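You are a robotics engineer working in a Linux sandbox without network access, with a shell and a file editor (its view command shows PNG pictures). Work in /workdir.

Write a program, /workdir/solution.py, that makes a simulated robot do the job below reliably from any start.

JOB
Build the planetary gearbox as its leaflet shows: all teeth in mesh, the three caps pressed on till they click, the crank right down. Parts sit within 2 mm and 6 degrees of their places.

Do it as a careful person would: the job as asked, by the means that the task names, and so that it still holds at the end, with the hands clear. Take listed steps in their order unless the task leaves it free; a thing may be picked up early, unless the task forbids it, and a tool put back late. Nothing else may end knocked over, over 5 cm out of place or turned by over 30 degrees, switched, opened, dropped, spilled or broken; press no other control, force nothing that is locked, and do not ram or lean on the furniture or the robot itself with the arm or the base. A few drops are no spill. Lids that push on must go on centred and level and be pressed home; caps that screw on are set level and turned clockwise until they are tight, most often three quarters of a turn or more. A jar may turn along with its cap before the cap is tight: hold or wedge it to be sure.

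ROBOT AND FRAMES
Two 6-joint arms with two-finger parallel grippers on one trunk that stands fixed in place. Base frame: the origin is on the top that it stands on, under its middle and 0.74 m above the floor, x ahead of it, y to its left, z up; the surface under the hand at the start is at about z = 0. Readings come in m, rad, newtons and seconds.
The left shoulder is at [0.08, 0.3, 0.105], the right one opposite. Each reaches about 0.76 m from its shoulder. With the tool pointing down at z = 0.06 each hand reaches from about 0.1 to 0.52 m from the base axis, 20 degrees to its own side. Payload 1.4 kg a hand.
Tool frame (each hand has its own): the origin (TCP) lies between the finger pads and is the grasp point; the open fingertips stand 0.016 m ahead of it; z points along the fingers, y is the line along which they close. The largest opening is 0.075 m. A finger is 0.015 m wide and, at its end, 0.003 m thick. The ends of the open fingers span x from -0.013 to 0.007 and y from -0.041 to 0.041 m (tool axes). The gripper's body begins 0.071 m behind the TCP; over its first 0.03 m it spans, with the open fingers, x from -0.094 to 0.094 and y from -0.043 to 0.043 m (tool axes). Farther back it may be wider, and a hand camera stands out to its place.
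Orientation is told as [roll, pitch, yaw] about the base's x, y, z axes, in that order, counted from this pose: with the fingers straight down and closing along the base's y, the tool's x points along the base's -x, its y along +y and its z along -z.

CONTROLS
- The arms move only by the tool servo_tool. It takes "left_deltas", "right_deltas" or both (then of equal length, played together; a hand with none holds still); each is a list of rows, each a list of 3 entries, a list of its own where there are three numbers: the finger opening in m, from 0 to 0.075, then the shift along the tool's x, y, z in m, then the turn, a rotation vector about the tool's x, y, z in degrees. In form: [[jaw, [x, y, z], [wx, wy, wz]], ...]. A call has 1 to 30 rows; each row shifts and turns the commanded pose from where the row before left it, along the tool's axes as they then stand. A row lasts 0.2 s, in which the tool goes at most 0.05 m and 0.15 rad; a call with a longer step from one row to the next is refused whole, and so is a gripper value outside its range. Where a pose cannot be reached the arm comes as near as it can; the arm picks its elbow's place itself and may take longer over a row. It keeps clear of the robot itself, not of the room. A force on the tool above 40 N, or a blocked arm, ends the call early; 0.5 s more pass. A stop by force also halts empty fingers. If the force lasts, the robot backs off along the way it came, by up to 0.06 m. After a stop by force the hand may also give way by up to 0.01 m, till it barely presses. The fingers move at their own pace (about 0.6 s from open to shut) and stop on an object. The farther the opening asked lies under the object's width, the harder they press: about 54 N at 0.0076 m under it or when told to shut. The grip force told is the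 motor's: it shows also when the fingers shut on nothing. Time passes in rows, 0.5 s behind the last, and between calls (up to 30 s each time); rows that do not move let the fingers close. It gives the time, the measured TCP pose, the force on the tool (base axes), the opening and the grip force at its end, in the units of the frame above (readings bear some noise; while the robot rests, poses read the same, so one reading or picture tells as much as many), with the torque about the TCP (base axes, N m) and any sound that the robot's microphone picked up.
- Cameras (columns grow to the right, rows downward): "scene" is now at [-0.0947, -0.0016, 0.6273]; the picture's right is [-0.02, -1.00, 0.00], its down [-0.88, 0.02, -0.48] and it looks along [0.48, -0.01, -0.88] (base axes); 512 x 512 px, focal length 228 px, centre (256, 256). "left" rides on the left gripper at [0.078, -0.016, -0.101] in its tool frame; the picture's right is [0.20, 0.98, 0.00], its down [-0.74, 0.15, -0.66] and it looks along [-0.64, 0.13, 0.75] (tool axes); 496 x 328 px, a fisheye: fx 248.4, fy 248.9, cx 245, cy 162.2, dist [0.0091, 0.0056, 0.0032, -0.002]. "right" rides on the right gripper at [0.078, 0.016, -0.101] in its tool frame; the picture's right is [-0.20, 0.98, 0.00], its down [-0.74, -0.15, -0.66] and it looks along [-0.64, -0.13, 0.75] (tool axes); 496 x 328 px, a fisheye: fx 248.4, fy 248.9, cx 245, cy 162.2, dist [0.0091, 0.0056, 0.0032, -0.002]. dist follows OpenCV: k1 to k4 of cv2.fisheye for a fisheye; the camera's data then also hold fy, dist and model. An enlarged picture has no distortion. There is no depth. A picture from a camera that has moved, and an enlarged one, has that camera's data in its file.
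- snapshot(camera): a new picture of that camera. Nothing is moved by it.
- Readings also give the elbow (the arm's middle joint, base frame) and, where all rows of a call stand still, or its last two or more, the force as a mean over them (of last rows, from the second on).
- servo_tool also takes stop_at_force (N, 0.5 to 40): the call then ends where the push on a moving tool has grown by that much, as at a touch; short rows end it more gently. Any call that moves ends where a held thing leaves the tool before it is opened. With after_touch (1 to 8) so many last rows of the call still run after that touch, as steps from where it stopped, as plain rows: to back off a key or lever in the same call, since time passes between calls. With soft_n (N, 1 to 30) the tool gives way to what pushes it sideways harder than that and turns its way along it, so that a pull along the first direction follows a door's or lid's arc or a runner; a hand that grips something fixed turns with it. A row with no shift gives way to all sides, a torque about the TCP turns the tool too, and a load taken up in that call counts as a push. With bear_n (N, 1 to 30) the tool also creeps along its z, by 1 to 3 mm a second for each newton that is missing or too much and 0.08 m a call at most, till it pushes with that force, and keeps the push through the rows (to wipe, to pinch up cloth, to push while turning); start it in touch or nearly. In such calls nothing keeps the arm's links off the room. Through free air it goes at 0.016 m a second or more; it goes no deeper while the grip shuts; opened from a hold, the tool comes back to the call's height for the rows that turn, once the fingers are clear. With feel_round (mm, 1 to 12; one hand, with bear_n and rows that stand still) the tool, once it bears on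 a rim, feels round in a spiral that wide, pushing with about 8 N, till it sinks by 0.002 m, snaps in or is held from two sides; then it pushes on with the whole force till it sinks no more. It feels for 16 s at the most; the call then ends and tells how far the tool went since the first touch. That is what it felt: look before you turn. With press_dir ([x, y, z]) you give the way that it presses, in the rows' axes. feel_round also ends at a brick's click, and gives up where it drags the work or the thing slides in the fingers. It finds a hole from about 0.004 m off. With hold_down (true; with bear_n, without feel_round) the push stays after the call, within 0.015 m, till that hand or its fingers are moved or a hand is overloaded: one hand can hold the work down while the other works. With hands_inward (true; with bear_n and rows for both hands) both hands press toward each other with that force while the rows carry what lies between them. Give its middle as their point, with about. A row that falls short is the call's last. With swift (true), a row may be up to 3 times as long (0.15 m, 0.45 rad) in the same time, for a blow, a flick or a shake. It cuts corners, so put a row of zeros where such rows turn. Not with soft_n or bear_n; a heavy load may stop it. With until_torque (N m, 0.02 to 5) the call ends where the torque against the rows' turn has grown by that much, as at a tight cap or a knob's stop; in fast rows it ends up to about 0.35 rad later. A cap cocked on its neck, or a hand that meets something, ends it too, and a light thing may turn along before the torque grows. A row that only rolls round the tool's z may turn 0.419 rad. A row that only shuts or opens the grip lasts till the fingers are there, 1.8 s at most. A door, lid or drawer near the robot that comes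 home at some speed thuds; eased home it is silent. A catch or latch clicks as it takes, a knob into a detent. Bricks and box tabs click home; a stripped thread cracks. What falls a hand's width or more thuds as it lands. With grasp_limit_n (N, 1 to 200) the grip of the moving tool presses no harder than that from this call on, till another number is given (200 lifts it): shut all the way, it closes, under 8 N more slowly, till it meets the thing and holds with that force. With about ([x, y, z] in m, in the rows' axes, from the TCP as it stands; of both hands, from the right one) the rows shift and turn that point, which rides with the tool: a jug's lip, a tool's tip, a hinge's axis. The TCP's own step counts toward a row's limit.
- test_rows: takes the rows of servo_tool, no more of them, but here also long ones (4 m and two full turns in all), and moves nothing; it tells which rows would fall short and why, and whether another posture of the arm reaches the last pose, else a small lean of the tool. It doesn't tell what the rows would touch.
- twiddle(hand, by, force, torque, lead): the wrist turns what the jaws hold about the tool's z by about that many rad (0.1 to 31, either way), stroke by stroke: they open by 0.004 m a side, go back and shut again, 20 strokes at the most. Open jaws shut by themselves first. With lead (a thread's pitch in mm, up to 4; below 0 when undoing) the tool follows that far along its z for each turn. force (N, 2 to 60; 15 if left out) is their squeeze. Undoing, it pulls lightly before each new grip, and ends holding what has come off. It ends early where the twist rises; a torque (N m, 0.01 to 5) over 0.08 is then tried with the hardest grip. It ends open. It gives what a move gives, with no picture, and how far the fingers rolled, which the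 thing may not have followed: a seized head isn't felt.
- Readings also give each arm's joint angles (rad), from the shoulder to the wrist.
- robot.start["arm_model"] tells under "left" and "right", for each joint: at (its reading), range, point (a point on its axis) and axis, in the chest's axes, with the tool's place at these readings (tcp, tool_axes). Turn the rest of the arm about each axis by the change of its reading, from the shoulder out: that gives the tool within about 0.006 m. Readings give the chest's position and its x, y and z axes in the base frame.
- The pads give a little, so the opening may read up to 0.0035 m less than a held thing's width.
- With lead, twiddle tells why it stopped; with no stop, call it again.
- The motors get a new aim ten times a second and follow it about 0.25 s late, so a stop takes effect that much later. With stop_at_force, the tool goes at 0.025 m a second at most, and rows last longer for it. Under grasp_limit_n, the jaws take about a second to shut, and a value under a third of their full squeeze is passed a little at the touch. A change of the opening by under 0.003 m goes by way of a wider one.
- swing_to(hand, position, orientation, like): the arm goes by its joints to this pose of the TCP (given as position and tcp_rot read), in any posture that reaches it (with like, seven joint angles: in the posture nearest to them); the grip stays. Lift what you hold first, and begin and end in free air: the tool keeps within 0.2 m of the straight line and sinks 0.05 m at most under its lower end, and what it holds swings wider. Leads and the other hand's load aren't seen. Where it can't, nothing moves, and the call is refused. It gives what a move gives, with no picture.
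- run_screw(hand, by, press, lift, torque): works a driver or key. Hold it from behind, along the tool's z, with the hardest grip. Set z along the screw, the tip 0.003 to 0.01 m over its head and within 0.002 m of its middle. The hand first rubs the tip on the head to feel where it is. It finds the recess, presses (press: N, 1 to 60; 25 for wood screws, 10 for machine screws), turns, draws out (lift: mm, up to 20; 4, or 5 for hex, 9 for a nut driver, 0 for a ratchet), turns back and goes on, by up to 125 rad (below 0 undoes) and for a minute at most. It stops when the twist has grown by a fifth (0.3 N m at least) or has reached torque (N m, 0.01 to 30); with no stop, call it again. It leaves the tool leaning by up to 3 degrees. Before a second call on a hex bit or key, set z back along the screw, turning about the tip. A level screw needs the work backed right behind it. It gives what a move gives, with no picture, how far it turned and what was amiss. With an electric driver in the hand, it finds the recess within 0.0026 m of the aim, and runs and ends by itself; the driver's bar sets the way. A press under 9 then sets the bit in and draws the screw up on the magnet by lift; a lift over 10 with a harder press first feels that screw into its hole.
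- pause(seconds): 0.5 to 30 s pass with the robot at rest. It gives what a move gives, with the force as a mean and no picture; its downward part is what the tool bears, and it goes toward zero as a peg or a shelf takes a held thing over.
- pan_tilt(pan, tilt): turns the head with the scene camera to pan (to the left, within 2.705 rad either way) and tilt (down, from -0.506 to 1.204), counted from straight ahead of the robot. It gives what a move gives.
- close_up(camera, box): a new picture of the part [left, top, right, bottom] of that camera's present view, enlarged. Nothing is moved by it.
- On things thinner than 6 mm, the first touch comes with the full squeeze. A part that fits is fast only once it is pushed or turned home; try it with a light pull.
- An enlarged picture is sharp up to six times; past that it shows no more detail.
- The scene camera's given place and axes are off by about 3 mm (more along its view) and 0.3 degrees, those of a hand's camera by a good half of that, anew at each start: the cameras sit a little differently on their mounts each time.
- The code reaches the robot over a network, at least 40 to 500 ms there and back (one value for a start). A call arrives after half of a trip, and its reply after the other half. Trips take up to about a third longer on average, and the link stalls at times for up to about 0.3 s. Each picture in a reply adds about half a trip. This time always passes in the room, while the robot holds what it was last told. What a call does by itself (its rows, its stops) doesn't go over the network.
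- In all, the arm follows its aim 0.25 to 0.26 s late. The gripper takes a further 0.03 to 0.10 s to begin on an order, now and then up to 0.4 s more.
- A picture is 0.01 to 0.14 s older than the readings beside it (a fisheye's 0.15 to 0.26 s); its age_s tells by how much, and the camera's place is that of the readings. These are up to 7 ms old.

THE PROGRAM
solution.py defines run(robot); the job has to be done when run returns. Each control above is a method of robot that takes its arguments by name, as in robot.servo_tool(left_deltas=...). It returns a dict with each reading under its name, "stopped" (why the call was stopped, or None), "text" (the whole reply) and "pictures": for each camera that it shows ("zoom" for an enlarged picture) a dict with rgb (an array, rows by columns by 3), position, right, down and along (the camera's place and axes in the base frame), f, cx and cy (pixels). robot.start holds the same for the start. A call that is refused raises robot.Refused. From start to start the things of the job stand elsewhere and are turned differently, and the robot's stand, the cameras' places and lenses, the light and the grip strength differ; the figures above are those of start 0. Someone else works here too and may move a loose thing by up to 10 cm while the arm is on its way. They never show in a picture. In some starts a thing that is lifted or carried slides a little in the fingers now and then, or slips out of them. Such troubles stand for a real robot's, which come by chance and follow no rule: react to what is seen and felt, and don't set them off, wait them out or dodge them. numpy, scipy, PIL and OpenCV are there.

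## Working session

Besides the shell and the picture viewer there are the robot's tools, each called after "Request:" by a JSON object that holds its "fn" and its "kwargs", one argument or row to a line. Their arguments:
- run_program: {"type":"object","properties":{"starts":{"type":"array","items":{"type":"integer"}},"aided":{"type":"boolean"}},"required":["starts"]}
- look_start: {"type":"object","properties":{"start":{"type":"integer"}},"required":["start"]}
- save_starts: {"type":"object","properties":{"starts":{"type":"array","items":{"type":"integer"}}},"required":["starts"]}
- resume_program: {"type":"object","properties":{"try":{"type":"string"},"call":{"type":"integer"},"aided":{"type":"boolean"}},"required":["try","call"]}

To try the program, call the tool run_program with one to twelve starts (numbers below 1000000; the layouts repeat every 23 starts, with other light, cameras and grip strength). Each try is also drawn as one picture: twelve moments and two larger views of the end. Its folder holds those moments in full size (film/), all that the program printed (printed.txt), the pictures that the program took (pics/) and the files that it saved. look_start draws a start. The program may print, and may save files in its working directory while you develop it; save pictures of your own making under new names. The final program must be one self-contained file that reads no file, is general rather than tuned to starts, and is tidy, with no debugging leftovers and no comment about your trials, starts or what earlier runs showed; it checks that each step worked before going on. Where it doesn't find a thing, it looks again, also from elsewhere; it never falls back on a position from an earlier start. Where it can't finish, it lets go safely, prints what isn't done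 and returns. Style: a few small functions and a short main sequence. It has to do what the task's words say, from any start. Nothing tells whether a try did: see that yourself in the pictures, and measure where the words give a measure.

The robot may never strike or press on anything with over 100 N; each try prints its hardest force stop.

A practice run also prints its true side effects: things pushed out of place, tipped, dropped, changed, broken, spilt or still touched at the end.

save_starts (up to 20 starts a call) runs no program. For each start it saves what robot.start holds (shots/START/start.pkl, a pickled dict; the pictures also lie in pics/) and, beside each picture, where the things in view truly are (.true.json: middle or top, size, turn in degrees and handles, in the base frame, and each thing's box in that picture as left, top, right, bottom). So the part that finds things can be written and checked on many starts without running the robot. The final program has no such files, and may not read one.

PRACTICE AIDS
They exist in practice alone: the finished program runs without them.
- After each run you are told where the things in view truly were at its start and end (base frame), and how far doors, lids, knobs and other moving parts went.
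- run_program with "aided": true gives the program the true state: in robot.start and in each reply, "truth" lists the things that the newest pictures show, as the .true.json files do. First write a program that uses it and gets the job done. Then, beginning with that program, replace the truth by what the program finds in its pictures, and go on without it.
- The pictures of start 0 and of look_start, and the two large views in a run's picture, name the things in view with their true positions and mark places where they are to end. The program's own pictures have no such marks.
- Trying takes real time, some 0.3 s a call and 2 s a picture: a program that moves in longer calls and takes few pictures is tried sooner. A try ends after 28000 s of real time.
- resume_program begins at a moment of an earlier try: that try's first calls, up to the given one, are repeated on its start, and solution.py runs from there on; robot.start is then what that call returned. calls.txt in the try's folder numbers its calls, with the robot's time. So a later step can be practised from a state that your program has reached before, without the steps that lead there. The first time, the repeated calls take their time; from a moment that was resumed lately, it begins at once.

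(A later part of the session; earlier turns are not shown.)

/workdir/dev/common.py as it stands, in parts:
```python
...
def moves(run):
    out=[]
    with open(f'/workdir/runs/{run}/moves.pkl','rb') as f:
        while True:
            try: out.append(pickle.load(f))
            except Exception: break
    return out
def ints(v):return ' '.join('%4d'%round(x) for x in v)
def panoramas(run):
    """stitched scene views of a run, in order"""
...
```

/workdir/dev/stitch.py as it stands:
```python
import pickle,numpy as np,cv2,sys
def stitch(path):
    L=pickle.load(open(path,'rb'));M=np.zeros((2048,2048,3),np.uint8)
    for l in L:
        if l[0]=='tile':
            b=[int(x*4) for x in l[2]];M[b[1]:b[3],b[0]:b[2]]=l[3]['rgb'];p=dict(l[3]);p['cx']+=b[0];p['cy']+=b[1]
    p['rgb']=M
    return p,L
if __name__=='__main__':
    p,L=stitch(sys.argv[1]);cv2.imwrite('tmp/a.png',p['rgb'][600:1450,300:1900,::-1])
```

```bash
cd /workdir && cat dev/log.py dev/resume.py dev/run1.py dev/common.py tools/build.sh; sed -n 60,161p runs/027_start116/dev.txt | cut -c1-220
```

```text
import pickle, time, traceback, sys, types
np.set_printoptions(precision=1, suppress=True, linewidth=200, floatmode='fixed')
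DEV = dict(n=0, calls=0, step='', log=open('looks.pkl', 'wb'), txt=open('dev.txt', 'w'), moves=open('moves.pkl', 'wb'))
ALL = {k.name: k for k in (BASE, BEARING, RING, PLANET, SUN, CARRIER, CAP, CRANK)}
def say(*a):
    print(*a, file=DEV['txt'], flush=True)
def fmt(v): return ' '.join('%.1f' % x for x in v)
def note(tag, miss, arm):
    r = arm.reply
    say('  ', tag, '#%d' % DEV['n'], '[%s | %s]' % (fmt(miss[:3] * 1e3), fmt(miss[3:] / DEG)), 'F', fmt(r[arm.side + '_wrist_force']), 'g%.1f' % (arm.gap * 1e3), 's %.2f %.2f' % (DEV.get('spart', 0), DEV.get('sbase', 0)))
def pack(views): return [(cv2.imencode('.png', v.rgb.astype(np.uint8))[1], v.f, v.centre, v.pose, v.cast) for v in views]
_track = Bench.track
def track(self, arm, part, view, within, also=(), **k):
    if len(view.rgb) > 600: return _track(self, arm, part, view, within, also)
    views = [view]
    DEV['n'] += 1; guess = part.pose; pose = None; DEV['score'] = 0
    try:
        pose = _track(self, arm, part, view, within, also, **k)
        return pose
    finally:
        DEV['sbase' if part.kind is BASE else 'spart'] = DEV['score']
        pickle.dump(dict(n=DEV['n'], step=DEV['step'], kind=part.kind.name, guess=guess, pose=pose, score=DEV['score'], gap=arm.gap, tool=arm.tool, q=arm.q, side=arm.side,
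            views=pack(views), call=DEV['calls'], within=within,
            others=[(o.kind.name, o.pose) for o in [*also, *self.assembly()] if o is not part]), DEV['log']); DEV['log'].flush()
Bench.track = track
_follow = Bench.follow_base
def follow_base(self, arm, view, within, also=()):
    if len(view.rgb) > 600: return _follow(self, arm, view, within, also)
    DEV['n'] += 1; guess = self.base.pose; pose = None; DEV['bscore'] = 0
    others = [(o.kind.name, o.pose) for o in [*also, *self.fitted]]
    try:
        _follow(self, arm, view, within, also); pose = self.base.pose
    finally:
        DEV['sbase'] = DEV['bscore']
        if within > 0.01: say('   base #%d' % DEV['n'], fmt(between(guess, self.base.pose) * np.repeat([1e3, 1 / DEG], 3)), 's%.2f' % DEV['bscore'])
        pickle.dump(dict(n=DEV['n'], step=DEV['step'], kind='base', guess=guess, pose=pose, score=DEV['bscore'], gap=arm.gap, tool=arm.tool, q=arm.q, side=arm.side,
            views=pack([view]), call=DEV['calls'], within=within, others=others), DEV['log']); DEV['log'].flush()
Bench.follow_base = follow_base
_find = find
def find(kind, plan, others=(), floor=0.0):
    r = _find(kind, plan, others, floor)
    if len(plan.view.rgb) < 600:
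        DEV['n'] += 1
        say('   find #%d' % DEV['n'], kind.name, ['%s t%.0f s%.2f' % (fmt(f.pose[:3, 3] * 1e3), tilt(f.pose) / DEG, f.score) for f in r])
        pickle.dump(dict(n=DEV['n'], step=DEV['step'], kind='find ' + kind.name, views=pack([plan.view]), floor=floor, found=[f.pose for f in r], call=DEV['calls']), DEV['log'])
    return r
_read = Bench.read
def read(self, plan, *a):
    _read(self, plan, *a)
    say('  survey call', DEV['calls'], ['%s %.0f %.0f t%.0f' % (p.kind.name[:4], *p.middle[:2] * 1e3, tilt(p.pose) / DEG) for p in [self.base] + self.loose])
Bench.read = read
_fit = fit
def fit(*a, **k):
    r = _fit(*a, **k); DEV['score'] = max(DEV.get('score', 0), r.score)
    if a[0] is BASE.mesh: DEV['bscore'] = max(DEV.get('bscore', 0), r.score)
    return r
_note = Arm.note
def armnote(self, reply):
    _note(self, reply)
    pickle.dump((DEV['calls'], DEV['step'], self.side, getattr(self, 'aim', self.q), self.q, self.bias, {k: v for k, v in reply.items() if k not in ('pictures', 'truth', 'arm_model')}), DEV['moves']); DEV['moves'].flush()
    extra = {k: v for k, v in reply.items() if not k.startswith(('left', 'right', 'chest', 'head', 'text', 'time', 'truth', 'pictures', 'arm_model')) and v}
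    if extra: say('   call %d t%.0f' % (DEV['calls'], reply['time']), extra)
Arm.note = armnote
_take = take
def take(bench, arm, part, grasp):
    say('  take', arm.side, fmt(part.pose[:3, 3] * 1e3), 'tilt %.0f lean %.0f' % (tilt(part.pose) / DEG, 180 - tilt(grasp.pose) / DEG), 'off', fmt(arm.offset / DEG), 'foot', fmt((arm.foot - arm.plate) * 1e3))
    return _take(bench, arm, part, grasp)
class Counting:
    def __init__(self, robot): self._r = robot
    def __getattr__(self, name):
        a = getattr(self._r, name)
        if name in ('start', 'Refused'): return a
        def call(**k):
            DEV['calls'] += 1
            return a(**k)
        return call
CLASSES = {c.__name__: c for c in (Bench, Arm, Part, Hold)}
class Saver(pickle.Pickler):
    def persistent_id(self, o):
        if isinstance(o, Kind): return 'k' + o.name
        if isinstance(o, Counting): return 'r'
        if isinstance(o, type) and o.__name__ in CLASSES: return 'c' + o.__name__
def load(path, robot):
    u = pickle.Unpickler(open(path, 'rb'))
    u.persistent_load = lambda s: robot if s == 'r' else (ALL if s[0] == 'k' else CLASSES)[s[1:]]
    return u.load()
_attempt = attempt
def attempt(bench, step, *a):
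    DEV['step'] = STEPS.index(step)
    say(DEV['step'], step.kind.name, 'call', DEV['calls'], 't%.0f cpu%.0f' % (max(x.reply['time'] for x in bench.arms), time.process_time()))
    with open('ckpt_%d.pkl' % DEV['calls'], 'wb') as f: Saver(f).dump(bench)
    try:
        return _attempt(bench, step, *a)
    except Trouble as e:
        say('TROUBLE', e, '#%d call %d' % (DEV['n'], DEV['calls']), '<'.join(f.name for f in traceback.extract_tb(e.__traceback__)[:1:-1]))
        raise
_survey = Bench.survey
def survey(self, wanted):
    try: return _survey(self, wanted)
    except Trouble as e:
        say('TROUBLE', e, '#0 call %d' % DEV['calls'], '<'.join(f.name for f in traceback.extract_tb(e.__traceback__)[:0:-1]))
        raise
Bench.survey = survey
RESUME = None
_run = run
_Bench = Bench
def Bench(robot):
    if not RESUME: return _Bench(robot)
    DEV['calls'] = RESUME[1]
    b = load('/workdir/runs/%s/ckpt_%d.pkl' % RESUME[:2], robot)
    for k, v in dict(setbacks=0, sought=[]).items(): b.__dict__.setdefault(k, v)
    for a in b.arms:
        a.__dict__.setdefault('height', TRAVEL_HEIGHT)
    b.tried = []
    Arm.find_own_fingers = lambda self: True
    return b
_accomplish = accomplish
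def accomplish(bench, steps):
    k = len(STEPS) - len(steps)
    if k < len(bench.fitted): return True
    if RESUME and len(RESUME) > 2 and k > RESUME[2]: return False
    return _accomplish(bench, steps)
ATTEMPTS = 6
def run(robot):
    try: _run(Counting(robot))
    except Exception: say(traceback.format_exc()[-900:])
    say('END call', DEV['calls'], 'cpu%.0f' % time.process_time())
import sys;sys.path[:0]=['/workdir','/workdir/dev']
from core import *
import pickle,json,time,glob
from stitch import stitch
from vis import save
np.set_printoptions(precision=2,suppress=True,linewidth=200)
NAMES={'gearbox base':'base','red-sealed bearing':'bearing','ring gear':'ring','planet gear':'planet','sun gear':'sun','three-armed carrier':'carrier','post cap':'cap','crank':'crank'}
def truth(start):
    out=[]
    for t in json.load(open(f'/workdir/shots/{start%23}/pics/000_scene.true.json'))['things']:
        if t['name'] in NAMES:
            k=NAMES[t['name']];T=frame([*t['centre'][:2],max(0,t['foot_top_z'][0])])@rz(t['yaw']*DEG)
            if k=='crank':T=T@frame((-.022,0,0))
            if k=='carrier':T=T@frame((0,-.013,0))
            out.append((k,T,t['tilt']))
    return out
def overlay(view,items,scale=1.5,others=(),gamma=1):
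    im=cv2.resize((255*(view.rgb/255)**gamma).astype(np.uint8),None,fx=scale,fy=scale,interpolation=cv2.INTER_CUBIC)
    for k,(m,T) in enumerate(items):
        P,n,_=m.outline(T,view,[x for j,x in enumerate(items) if j!=k]+list(others))
        for u in (view.project(T,P)+0.5)*scale-0.5:
            cv2.circle(im,tuple(int(x) for x in np.round(u*16)),9,[(0,255,0),(0,255,255),(255,0,255)][k%3],-1,cv2.LINE_AA,4)
    return im
def read_tool(reply, side):
    R = Rotation.from_euler("xyz", reply[side + "_tcp_rot"]).as_matrix()
    return frame(reply[side + "_position"], R) @ FINGERS_DOWN

KINDS={k.name:k for k in (BASE,BEARING,RING,PLANET,SUN,CARRIER,CAP,CRANK)}
def looks(run):
    out=[]
    with open(f'/workdir/runs/{run}/looks.pkl','rb') as f:
        while True:
            try: out.append(pickle.load(f))
            except Exception: break
    return {l['n']:l for l in out}
def views_of(l):
    return [View(dict(rgb=cv2.imdecode(p,1),f=f,cx=c[0]+.5,cy=c[1]+.5),T,cast) for p,f,c,T,cast in l['views']]
def screens_of(l):
    return [(finger_mesh(l['gap']),l['tool'])]+[(KINDS[n].mesh,T) for n,T in l['others'] if norm(T[:3,3]-l['guess'][:3,3])<.2]
def pic(path):
    d=json.load(open(path.replace('.png','.json')));d['rgb']=cv2.imread(path)[...,::-1].copy()
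    return d
def moves(run):
    out=[]
    with open(f'/workdir/runs/{run}/moves.pkl','rb') as f:
        while True:
            try: out.append(pickle.load(f))
            except Exception: break
    return out
def ints(v):return ' '.join('%4d'%round(x) for x in v)
def panoramas(run):
    """stitched scene views of a run, in order"""
    out=[];last=-9
    for f in sorted(glob.glob(f'/workdir/runs/{run}/pics/*_zoom.json'),key=lambda f:int(f.split('/')[-1].split('_')[0])):
        d=json.load(open(f));n=int(f.split('/')[-1].split('_')[0])
        if d['position'][2]<0.55:continue
        if not out or any((t['cx'],t['cy'])==(d['cx'],d['cy']) for t in out[-1]):out.append([])
        last=n;out[-1].append(pic(f.replace('.json','.png')))
    V=[]
    for tiles in out:
        rgb=np.zeros((2048,2048,3),np.uint8)
        for t in tiles:
            i,j=(int(round((1024-t[k])/512))*512 for k in('cx','cy'));rgb[j:j+512,i:i+512]=t['rgb'];w=dict(t,rgb=rgb,cx=t['cx']+i,cy=t['cy']+j)
        V.append(View(w,camera_pose(w),colour_cast(rgb)))
    return V
class Fake:
    def __init__(s,start):s.start=pickle.load(open(f'/workdir/shots/{start%23}/start.pkl','rb'))
    def test_rows(s,**k):return dict(text='')
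def checkpoint(run,call=None):
    import core
    fs=sorted(glob.glob(f'/workdir/runs/{run}/ckpt_*.pkl'),key=lambda f:int(f.split('_')[-1][:-4]))
    u=pickle.Unpickler(open(fs[-1] if call is None else f'/workdir/runs/{run}/ckpt_{call}.pkl','rb'))
    u.persistent_load=lambda s:None if s=='r' else KINDS[s[1:]] if s[0]=='k' else getattr(core,s[1:])
    b=u.load();b.__dict__.setdefault('sought',[]);b.tried=[t for t in b.tried if len(t)==2];[a.__dict__.setdefault('height',TRAVEL_HEIGHT) for a in b.arms];return b
#!/bin/bash
cd /workdir
python3 - "$@" <<'PY'
import glob,sys,re
core='\n\n'.join(open(f).read().strip('\n')+'\n' for f in sorted(glob.glob('src/*.py')))
plain=re.sub(r'(?m)^ *note\(.*\n','',core)
open('core.py','w').write(plain)
open('solution.py','w').write('\n\n'.join([core]+[open(f).read() for f in sys.argv[1:]]) if sys.argv[1:] else plain)
compile(open('solution.py').read(),'solution.py','exec')
PY
   find #71 planet gear ['314.7 143.4 -0.1 t0 s0.91']
  take left 314.7 143.4 -0.1 tilt 0 lean 0 off -1.4 -0.7 -1.0 -3.2 3.7 1.5 foot -7.9 -7.4 -5.9
   reach #72 [1.2 2.2 -15.0 | -0.0 0.3 -0.1] F 0.2 -0.8 0.6 g53.0 s 0.66 0.74
   reach #73 [1.4 -0.2 0.4 | 0.0 0.6 0.1] F -0.1 -0.1 1.6 g53.0 s 0.67 0.74
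   reach #74 [-1.0 -0.5 0.0 | 0.0 -0.1 0.1] F 1.2 0.8 0.2 g53.0 s 0.69 0.74
   base #77 3.4 0.1 2.2 -0.0 0.1 -5.2 s0.74
   aim #79 [-2.6 2.9 9.3 | 0.6 0.3 -0.1] F -0.3 0.7 0.5 g40.5 s 0.68 0.78
   aim #81 [-1.2 0.5 3.4 | 0.3 0.4 -0.1] F 0.2 0.4 0.3 g40.5 s 0.67 0.79
   dip #83 [-1.5 0.8 -2.7 | 1.0 1.1 -0.1] F -1.3 1.5 -0.5 g40.5 s 0.66 0.76
   aim #83 [-1.5 0.8 11.7 | 1.0 1.1 -0.1] F -1.3 1.5 -0.5 g40.5 s 0.66 0.76
   aim #85 [-1.1 0.4 4.0 | 0.2 0.4 -0.1] F 0.3 -2.6 -0.1 g40.5 s 0.69 0.76
   aim #87 [0.5 -0.8 3.8 | -0.1 -0.0 -0.1] F -1.4 0.7 -0.7 g40.5 s 0.68 0.77
   dip #89 [0.0 -0.2 -0.9 | 0.6 0.7 -0.1] F -0.6 0.9 0.5 g40.5 s 0.67 0.76
   bear #89 [0.0 0.0 0.0 | 0.0 0.0 0.0] F -0.7 2.3 0.3 g40.5 s 0.67 0.76
   dip #91 [-0.1 0.0 -7.9 | 0.6 1.3 -1.5] F 0.4 0.3 0.9 g40.5 s 0.69 0.79
   sits #93 [0.1 0.1 -0.1 | -0.1 -0.1 5.5] F 0.3 -0.2 -0.5 g75.0 s 0.73 0.78
3 planet gear call 332 t590 cpu82
   find #94 planet gear ['75.6 175.6 2.0 t1 s0.84']
  take right 75.6 175.6 2.0 tilt 1 lean 20 off 0.3 -1.0 1.8 1.0 -0.4 0.1 foot 13.7 6.3 -5.7
   reach #95 [1.2 1.1 -5.2 | 0.2 1.0 -0.0] F 0.4 1.4 -0.4 g37.7 s 0.71 0.78
   reach #96 [-2.7 0.2 -9.8 | 0.1 0.7 -0.1] F -0.5 -1.2 -0.8 g37.7 s 0.69 0.78
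   reach #97 [-4.5 0.2 -9.4 | 0.1 0.3 -0.3] F -0.5 2.3 0.0 g37.7 s 0.69 0.78
   reach #98 [-3.4 0.6 -9.9 | -0.0 0.4 -0.1] F 0.5 1.6 0.0 g37.7 s 0.67 0.78
TROUBLE the right arm stopped: out of reach #98 call 369 play<follow<move<settle<take<take
  survey call 382 ['base 170 25 t0', 'plan 260 328 t0', 'plan 75 175 t1', 'sun  159 -189 t0', 'carr 371 -184 t0', 'cap 430 -46 t0', 'cap 475 -18 t0', 'cap 461 167 t0', 'cran 321 29 t0']
3 planet gear call 382 t692 cpu105
   find #99 planet gear ['75.1 175.9 1.8 t1 s0.83']
  take right 75.1 175.9 1.8 tilt 1 lean 20 off 0.3 -1.0 1.8 1.0 -0.4 0.1 foot 13.7 6.3 -5.7
   reach #100 [-2.9 0.6 -8.3 | 0.1 0.7 0.0] F -1.1 2.0 -0.1 g37.7 s 0.69 0.78
   reach #101 [-3.2 1.7 -10.3 | -0.2 0.6 -0.1] F 0.1 -0.3 -0.6 g37.7 s 0.67 0.78
   reach #102 [-3.8 1.0 -11.5 | -0.2 0.4 0.2] F 0.6 0.4 -0.1 g37.7 s 0.71 0.78
TROUBLE the right arm stopped: out of reach #102 call 408 play<follow<move<settle<take<take
  survey call 422 ['base 170 25 t0', 'plan 260 328 t0', 'plan 75 175 t1', 'sun  159 -189 t0', 'carr 371 -184 t0', 'cap 430 -46 t0', 'cap 475 -18 t0', 'cap 461 167 t0', 'cran 321 29 t0']
3 planet gear call 422 t786 cpu130
   find #103 planet gear ['255.2 326.0 -1.6 t1 s0.90']
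  take left 255.2 326.0 -1.6 tilt 1 lean 0 off -1.7 -0.5 -1.2 -3.2 4.0 1.8 foot -12.3 -4.9 -7.3
   reach #104 [1.8 0.6 -13.5 | -0.1 -0.1 -0.0] F 0.6 1.3 0.1 g53.0 s 0.67 0.78
   reach #105 [-0.3 -0.1 0.0 | -0.2 -0.0 -0.0] F -1.1 1.0 -1.1 g53.0 s 0.68 0.78
   base #108 -3.3 1.7 -1.2 0.3 -0.2 -4.9 s0.68
   aim #110 [-0.6 1.2 9.4 | 0.3 -0.1 -0.2] F 0.0 -0.1 0.0 g40.5 s 0.68 0.69
   aim #112 [-1.0 1.0 3.9 | 0.2 0.2 0.2] F -0.4 0.5 1.0 g40.5 s 0.69 0.61
   aim #114 [0.9 0.4 3.8 | 0.1 -0.1 -0.2] F -0.1 -0.2 -0.5 g40.5 s 0.68 0.69
   dip #116 [-0.5 0.9 -4.9 | 0.5 2.0 -0.4] F -0.6 0.9 -0.3 g40.5 s 0.68 0.65
   aim #116 [-0.5 0.9 9.5 | 0.5 2.0 -0.4] F -0.6 0.9 -0.3 g40.5 s 0.68 0.65
   aim #118 [0.3 0.4 4.9 | -0.0 -0.0 -0.0] F 1.2 -1.7 0.3 g40.5 s 0.69 0.69
   aim #120 [1.4 0.3 4.8 | -0.1 -0.3 -0.1] F -0.6 -0.2 1.0 g40.5 s 0.69 0.68
   dip #122 [-0.2 0.2 -3.3 | 0.2 1.4 -0.2] F -0.5 1.2 1.2 g40.5 s 0.70 0.67
   lower #124 [-0.0 0.3 -0.1 | -0.1 -0.1 0.1] F 2.3 -1.5 -0.1 g40.5 s 0.66 0.71
   sits #126 [-0.2 0.0 0.1 | 0.1 0.2 0.4] F -0.6 0.1 -0.9 g75.0 s 0.73 0.63
4 planet gear call 484 t885 cpu139
   find #127 planet gear ['76.2 176.3 2.3 t1 s0.85']
  take right 76.2 176.3 2.3 tilt 1 lean 20 off 0.3 -1.0 1.8 1.0 -0.4 0.1 foot 13.7 6.3 -5.7
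   reach #128 [-3.9 -0.5 -9.5 | 0.1 0.3 -0.3] F 0.3 0.8 0.1 g37.7 s 0.70 0.63
   reach #129 [-4.0 0.1 -10.3 | 0.0 0.4 0.0] F -1.1 -0.9 -0.2 g37.7 s 0.70 0.63
   reach #130 [-4.0 0.1 -10.5 | 0.1 0.3 0.0] F 0.3 1.1 -0.6 g37.7 s 0.69 0.63
   reach #131 [-3.4 -0.1 -11.1 | 0.1 0.4 -0.1] F -0.4 1.2 -0.7 g37.7 s 0.68 0.63
TROUBLE the right arm stopped: out of reach #131 call 521 play<follow<move<settle<take<take
  survey call 534 ['base 170 25 t0', 'plan 75 175 t1', 'sun  159 -189 t0', 'carr 371 -184 t0', 'cap 430 -46 t0', 'cap 475 -18 t0', 'cap 461 167 t0', 'cran 321 29 t0']
4 planet gear call 534 t985 cpu162
   find #132 planet gear ['74.9 175.7 1.6 t1 s0.85']
  take right 74.9 175.7 1.6 tilt 1 lean 20 off 0.3 -1.0 1.8 1.0 -0.4 0.1 foot 13.7 6.3 -5.7
   reach #133 [-2.2 -0.5 -9.9 | -0.1 0.6 -0.0] F 0.1 -0.3 -1.2 g37.7 s 0.69 0.63
   reach #134 [-2.7 0.4 -10.9 | -0.1 0.6 0.3] F 0.7 0.1 0.4 g37.7 s 0.70 0.63
   reach #135 [-2.8 0.5 -11.0 | -0.2 0.6 0.2] F -0.7 -1.1 -0.4 g37.7 s 0.71 0.63
   reach #136 [-4.3 -0.2 -10.9 | -0.0 0.2 -0.1] F 0.3 1.4 0.9 g37.7 s 0.71 0.63
TROUBLE the right arm stopped: out of reach #136 call 567 play<follow<move<settle<take<take
  survey call 581 ['base 170 25 t0', 'plan 75 175 t1', 'sun  159 -189 t0', 'carr 371 -184 t0', 'cap 430 -46 t0', 'cap 475 -18 t0', 'cap 461 167 t0', 'cran 321 29 t0']
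4 planet gear call 581 t1089 cpu188
   find #137 planet gear ['74.3 176.4 2.0 t1 s0.86']
  take right 74.3 176.4 2.0 tilt 1 lean 20 off 0.3 -1.0 1.8 1.0 -0.4 0.1 foot 13.7 6.3 -5.7
   reach #138 [-4.2 -0.0 -11.9 | -0.0 0.3 0.1] F 0.6 -0.9 0.4 g37.7 s 0.71 0.63
TROUBLE the right arm stopped: out of reach #138 call 593 play<follow<move<settle<take<take
  survey call 607 ['base 170 25 t0', 'plan 75 174 t1', 'sun  159 -189 t0', 'carr 371 -184 t0', 'cap 430 -46 t0', 'cap 475 -18 t0', 'cap 461 167 t0', 'cran 321 29 t0']
4 planet gear call 607 t1170 cpu213
   find #139 planet gear ['75.3 176.4 1.5 t1 s0.86']
  take right 75.3 176.4 1.5 tilt 1 lean 20 off 0.3 -1.0 1.8 1.0 -0.4 0.1 foot 13.7 6.3 -5.7
   reach #140 [-6.3 -1.6 -12.6 | 0.1 -0.1 -0.2] F 1.0 -0.9 -0.1 g37.7 s 0.71 0.63
TROUBLE the right arm stopped: out of reach #140 call 618 play<follow<move<settle<take<take
  survey call 632 ['base 170 25 t0', 'plan 75 175 t1', 'sun  159 -189 t0', 'carr 371 -184 t0', 'cap 430 -46 t0', 'cap 475 -18 t0', 'cap 461 167 t0', 'cran 321 29 t0']
4 planet gear call 632 t1250 cpu238
   find #141 planet gear ['78.5 176.4 0.6 t1 s0.85']
  take left 78.5 176.4 0.6 tilt 1 lean 30 off -1.5 -0.4 -1.3 -3.2 3.8 2.1 foot -9.2 -3.9 -6.0
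   call 638 t1297 {'stopped': "stopped in row 4 (left hand): the arm was blocked (arm near the robot's body); the commanded pose is now the measured one", 'stops so far': 1, 'stopped in row 4 (left hand)': "the arm was b
TROUBLE the left arm stopped: stopped in row 4 (left hand): the arm was blocked (arm near the robot's body); the commanded pose is now the measured one #141 call 638 play<follow<move<settle<take<take
   call 639 t1298 {'stops so far': 1}
   call 640 t1305 {'stops so far': 1}
   call 641 t1311 {'stops so far': 1}
   call 642 t1316 {'stops so far': 1}
  survey call 651 ['base 170 25 t0', 'plan 76 175 t1', 'sun  159 -189 t0', 'carr 371 -184 t0', 'cap 430 -46 t0', 'cap 476 -18 t0', 'cap 461 167 t0', 'cran 321 29 t0']
4 planet gear call 651 t1316 cpu258
   call 652 t1340 {'stops so far': 1}
   call 653 t1347 {'stops so far': 1}
   call 654 t1351 {'stops so far': 1}
   call 655 t1353 {'stops so far': 1}
   find #142 planet gear ['82.4 177.9 -0.4 t1 s0.85']
  take left 82.4 177.9 -0.4 tilt 1 lean 20 off -1.5 -0.4 -1.3 -3.2 3.8 2.1 foot -9.2 -3.9 -6.0
   call 657 t1360 {'stops so far': 1}
TROUBLE the left arm stopped: out of reach #142 call 657 play<follow<move<settle<take<take
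   call 658 t1362 {'stops so far': 1}
   call 659 t1368 {'stops so far': 1}
   call 660 t1370 {'stops so far': 1}
END call 660 cpu270
```

View /workdir/runs/027_start116/film.png

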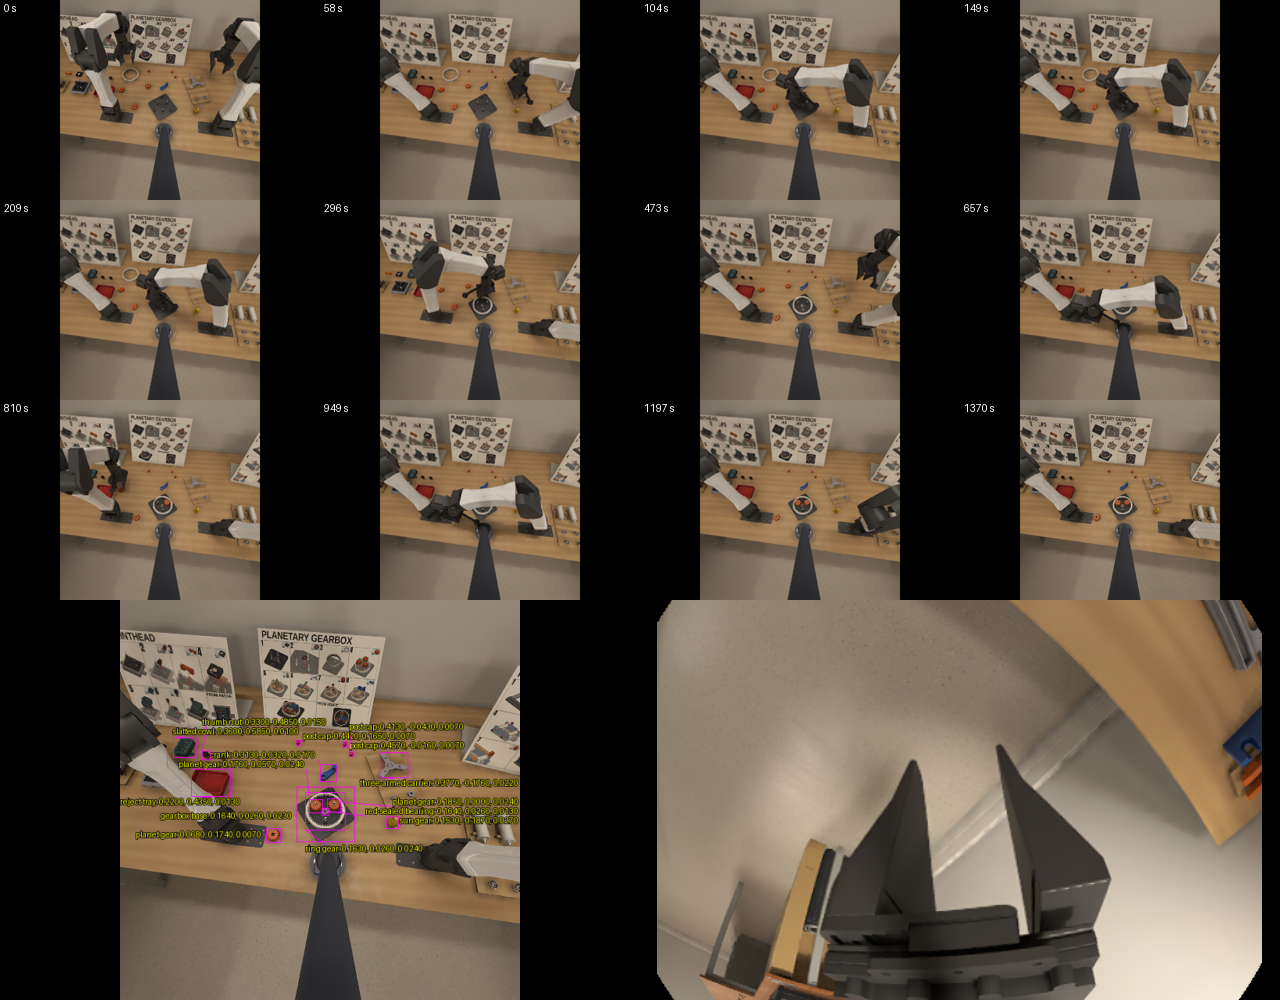

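```bash
cd /workdir && ls runs/027_start116/film; sed -n 1,60p runs/027_start116/dev.txt | grep -v -E '^\s+(aim|dip|reach|lower|bear)' | cut -c1-250; python3 - <<'E'
import cv2,glob,numpy as np
fs=sorted(glob.glob('/workdir/runs/027_start116/film/*'))
ims=[cv2.imread(f) for f in fs]
print([i.shape for i in ims])
sel=[ims[k] for k in (1,5,6,7,10,11)]
cv2.imwrite('/workdir/tmp/a.png',np.vstack([np.hstack(sel[:3]),np.hstack(sel[3:])]))
E
```

```text
00_0s.png
01_58s.png
02_104s.png
03_149s.png
04_209s.png
05_296s.png
06_473s.png
07_657s.png
08_810s.png
09_949s.png
10_1197s.png
11_1370s.png
  survey call 14 ['base 169 25 t0', 'bear 255 -197 t0', 'ring 398 296 t0', 'plan 142 203 t0', 'plan 257 326 t0', 'plan 314 145 t0', 'sun  158 -188 t0', 'carr 371 -184 t0', 'cap 420 -45 t0', 'cap 465 -17 t0', 'cap 451 164 t0', 'cran 322 29 t0']
0 bearing call 14 t16 cpu14
   find #1 bearing ['242.3 -187.5 16.4 t2 s0.78']
  take right 251.8 -195.5 0.1 tilt 1 lean 0 off -0.1 0.7 0.1 0.2 -0.3 0.1 foot 11.3 -5.2 -14.0
   base #6 4.1 -0.2 -12.7 1.0 -0.1 -0.1 s0.78
   sits #42 [0.2 -0.0 -0.9 | 0.4 -0.4 -2.4] F -0.4 -0.5 -0.9 g74.6 s 0.82 0.74
1 ring gear call 138 t220 cpu21
   find #43 ring gear ['375.8 279.7 1.5 t6 s0.88']
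  take left 397.5 293.7 1.3 tilt 0 lean 0 off -0.6 -2.2 0.5 -3.3 2.1 0.4 foot 3.4 4.0 -6.0
   base #51 6.2 18.1 3.7 -0.8 1.5 -5.3 s0.78
   sits #63 [-0.5 0.4 -0.5 | -0.1 0.0 0.2] F 0.3 -0.4 -0.4 g75.0 s 0.74 0.74
2 planet gear call 195 t310 cpu25
   find #64 planet gear ['140.7 204.0 -2.8 t1 s0.91']
  take left 141.8 203.9 -0.2 tilt 1 lean 20 off -1.4 -0.7 -1.0 -3.2 3.7 1.5 foot -7.9 -7.4 -5.9
TROUBLE the planet gear is not where it was #65 call 203 track<track<take<take
  survey call 214 ['base 169 25 t0', 'plan 75 175 t1', 'plan 260 328 t0', 'plan 315 146 t0', 'sun  159 -189 t0', 'carr 371 -184 t0', 'cap 430 -46 t0', 'cap 475 -18 t0', 'cap 461 167 t0', 'cran 321 29 t0']
2 planet gear call 214 t334 cpu34
   find #66 planet gear ['76.7 175.8 1.9 t1 s0.86']
  take right 76.7 175.8 1.9 tilt 1 lean 20 off 0.3 -1.0 1.8 1.0 -0.4 0.1 foot 13.7 6.3 -5.7
TROUBLE the right arm stopped: out of reach #67 call 223 play<follow<move<settle<take<take
  survey call 236 ['base 169 25 t0', 'plan 260 328 t0', 'plan 315 146 t0', 'plan 75 175 t1', 'sun  159 -189 t0', 'carr 371 -184 t0', 'cap 430 -46 t0', 'cap 475 -18 t0', 'cap 461 167 t0', 'cran 321 29 t0']
2 planet gear call 236 t399 cpu57
   find #68 planet gear ['75.6 175.7 2.0 t1 s0.87']
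  take right 75.6 175.7 2.0 tilt 1 lean 20 off 0.3 -1.0 1.8 1.0 -0.4 0.1 foot 13.7 6.3 -5.7
TROUBLE the right arm stopped: out of reach #70 call 255 play<follow<move<settle<take<take
  survey call 269 ['base 169 25 t0', 'plan 260 328 t0', 'plan 315 146 t0', 'plan 75 175 t1', 'sun  159 -189 t0', 'carr 371 -184 t0', 'cap 430 -46 t0', 'cap 475 -18 t0', 'cap 461 167 t0', 'cran 321 29 t0']
2 planet gear call 269 t485 cpu78
   find #71 planet gear ['314.7 143.4 -0.1 t0 s0.91']
[(400, 640, 3), (400, 640, 3), (400, 640, 3), (400, 640, 3), (400, 640, 3), (400, 640, 3), (400, 640, 3), (400, 640, 3), (400, 640, 3), (400, 640, 3), (400, 640, 3), (400, 640, 3)]
```

View /workdir/tmp/a.png

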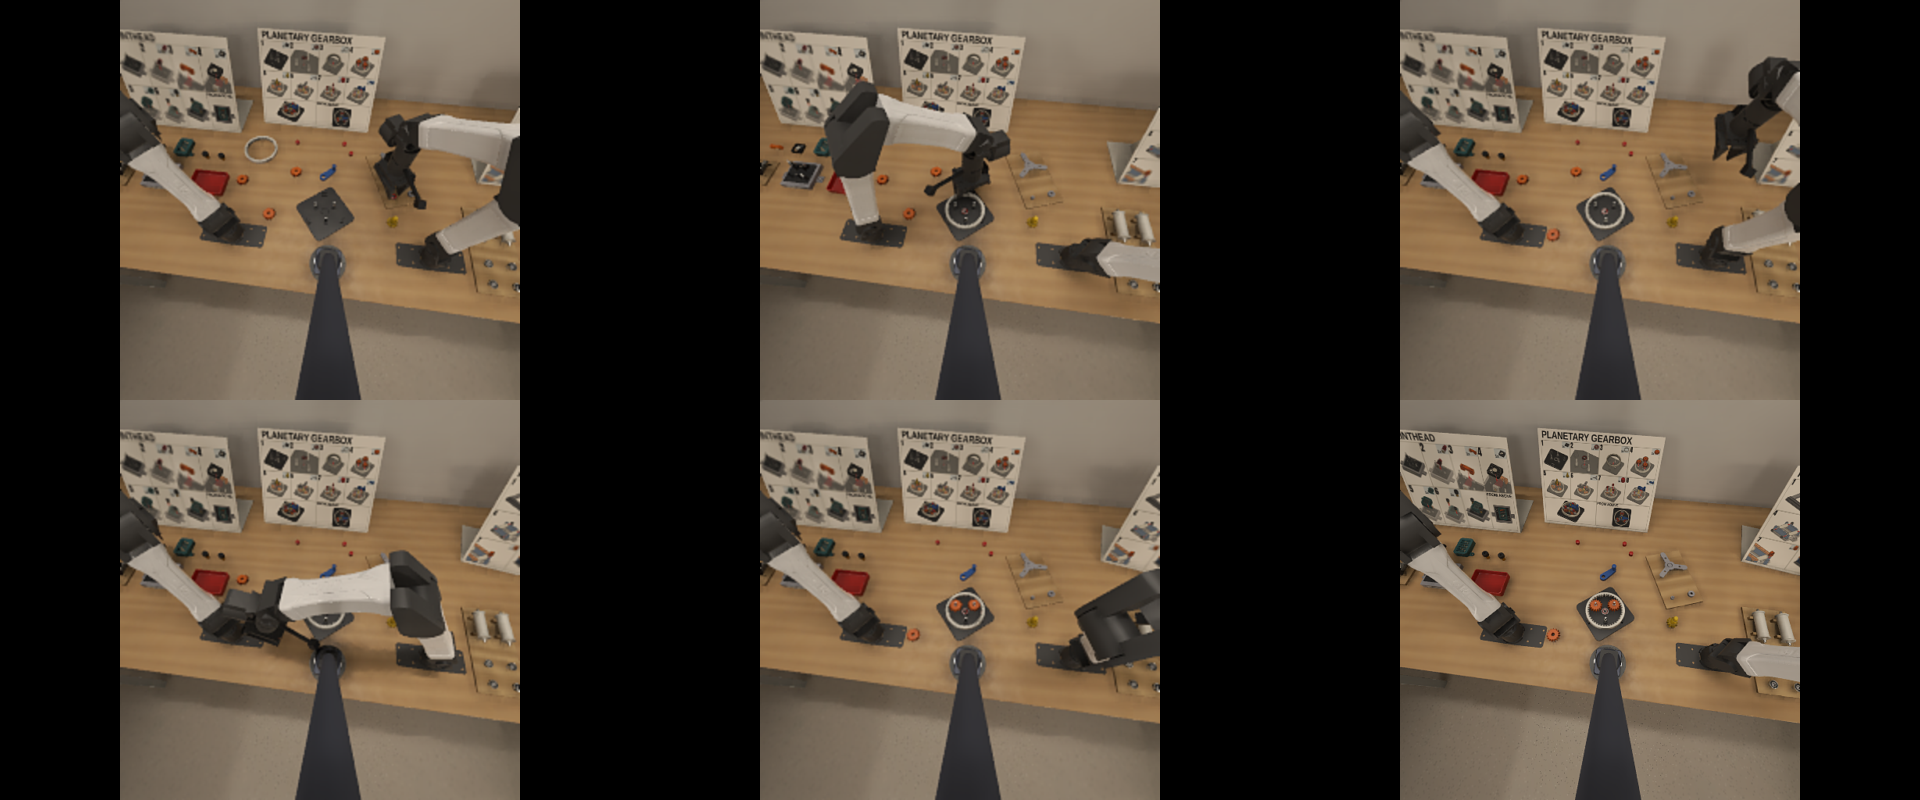

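```bash
cd /workdir && export OMP_NUM_THREADS=1 OPENBLAS_NUM_THREADS=1 && cat > dev/t33.py <<'E'
from common import *
run='027_start116'
for c,st,side,aim,q,bias,r in moves(run):
    if 215<=c<=226 or 250<=c<=275 or 328<=c<=336:
        print(c,side,'t%.0f'%r['time'],'q',q,'pos',ints(np.array(r[side+'_position'])*1e3),'F',r[side+'_wrist_force'],[l for l in r['text'].split('\n') if 'reach' in l][:1])
V=panoramas(run)
print(len(V))
ims=[cv2.resize(v.rgb.astype(np.uint8)[...,::-1],None,fx=.3,fy=.3,interpolation=cv2.INTER_AREA)[150:500] for v in V[:12]]
while len(ims)%3: ims.append(0*ims[0])
cv2.imwrite('/workdir/tmp/a.png',np.vstack([np.hstack(ims[k:k+3]) for k in range(0,len(ims),3)]))
E
python3 dev/t33.py | cut -c1-420
```

```text
215 right t360 q [-0.2   0.26  1.49  1.16 -0.03 -0.09] pos  404 -370  131 F [0.8, -0.7, 0.1] []
216 right t366 q [ 1.59  0.42  1.37  0.97 -0.07 -0.16] pos   54  129  112 F [0.3, -3.3, -2.0] []
217 right t368 q [ 1.59  0.42  1.37  0.97 -0.07 -0.16] pos   54  129  112 F [-0.5, -2.5, -0.7] []
219 right t378 q [ 1.57  0.57  1.42  0.78 -0.05 -0.14] pos   62  160   45 F [-0.8, -1.2, -0.1] []
220 right t380 q [ 1.57  0.57  1.41  0.78 -0.04 -0.15] pos   62  162   44 F [0.0, -0.4, -0.2] []
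221 right t381 q [ 1.57  0.57  1.41  0.77 -0.04 -0.15] pos   62  162   44 F [-0.2, -0.9, 0.6] []
223 right t383 q [ 1.57  0.58  1.44  0.74 -0.04 -0.14] pos   62  162   38 F [0.1, -1.1, -0.4] ["right hand out of reach, approached as far as the arm can: row 2 (row 2: the arm would meet the robot's body; short by 0.007 m and 0.0 rad)"]
224 right t384 q [ 1.54  0.53  1.45  0.79 -0.03 -0.12] pos   75  150   50 F [-0.3, 2.6, -0.1] []
225 right t386 q [ 1.54  0.52  1.25  1.02 -0.04 -0.12] pos   74  146  104 F [0.0, -0.1, -1.1] []
226 right t393 q [-0.53  0.07  1.7   1.17 -0.03 -0.06] pos  314 -450  133 F [-3.4, 1.5, -1.8] []
250 right t457 q [1.54 0.58 1.39 0.79 0.11 0.28] pos   68  162   44 F [0.3, 3.1, -0.7] []
251 right t458 q [1.54 0.58 1.4  0.79 0.11 0.28] pos   70  162   44 F [-0.5, 2.0, -0.2] []
252 right t460 q [1.54 0.58 1.39 0.79 0.11 0.28] pos   68  163   44 F [-0.1, 0.0, -0.8] []
253 right t461 q [1.54 0.58 1.39 0.79 0.11 0.28] pos   68  163   44 F [0.3, -0.9, -0.3] []
255 right t463 q [1.54 0.59 1.42 0.76 0.11 0.28] pos   69  162   37 F [-0.5, 0.0, 1.0] ["right hand out of reach, approached as far as the arm can: row 2 (row 2: the arm would meet the robot's body; short by 0.004 m and 0.0 rad)"]
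256 right t464 q [1.54 0.53 1.46 0.81 0.11 0.28] pos   68  144   48 F [0.8, 2.8, -0.1] []
257 right t466 q [1.54 0.52 1.25 1.04 0.11 0.28] pos   68  142  102 F [-0.3, -0.5, -1.2] []
258 right t474 q [ 0.01 -0.09  1.83  1.14  0.03  0.12] pos  327 -299  142 F [1.5, -0.7, 1.1] []
259 right t479 q [-1.2  -0.52  2.    1.45 -0.02 -0.  ] pos  106 -426  171 F [0.0, -0.3, 0.1] []
260 left t485 q [ 2.21  0.4   1.26  1.45 -0.   -0.02] pos -142  570  146 F [1.6, -3.0, -2.1] []
270 right t503 q [-2.31  0.4   1.24  1.45  0.01  0.01] pos -168 -552  148 F [0.8, 1.1, -1.5] []
271 left t510 q [ 0.15 -0.09  1.97  1.33 -0.05  0.04] pos  247  318  114 F [2.2, 0.8, 1.2] []
272 left t513 q [-0.48  0.3   1.57  1.36 -0.07  0.08] pos  306  155  107 F [-2.6, 1.3, -0.9] []
273 left t515 q [-0.48  0.3   1.57  1.36 -0.07  0.08] pos  307  155  107 F [-1.8, 0.2, -0.1] []
275 left t518 q [-0.49  0.35  1.77  1.11 -0.06  0.  ] pos  306  157   40 F [0.5, -0.3, 1.1] []
328 left t588 q [-1.11  0.45  1.55  1.25 -0.08 -0.15] pos  192   16   60 F [0.0, 0.3, 0.1] []
329 left t589 q [-1.11  0.44  1.52  1.29 -0.08 -0.15] pos  192   15   71 F [-0.3, -1.5, -0.8] []
330 left t590 q [-1.11  0.45  1.52  1.28 -0.08 -0.15] pos  193   15   71 F [0.3, -0.2, -0.5] []
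333 left t600 q [-1.11  0.44  1.38  1.44 -0.08 -0.16] pos  194   14  109 F [-0.5, -0.3, -0.9] []
334 left t607 q [ 0.78 -0.13  1.84  1.38  0.    0.01] pos  206  445  149 F [0.2, -1.5, -1.2] []
335 left t609 q [ 0.9   0.39  1.26  1.44 -0.   -0.01] pos  269  564  146 F [-0.9, -1.6, -1.5] []
336 right t616 q [-0.81  0.42  1.37  0.97 -0.07 -0.16] pos  351 -614  109 F [-0.5, 0.0, -1.5] []
11
```

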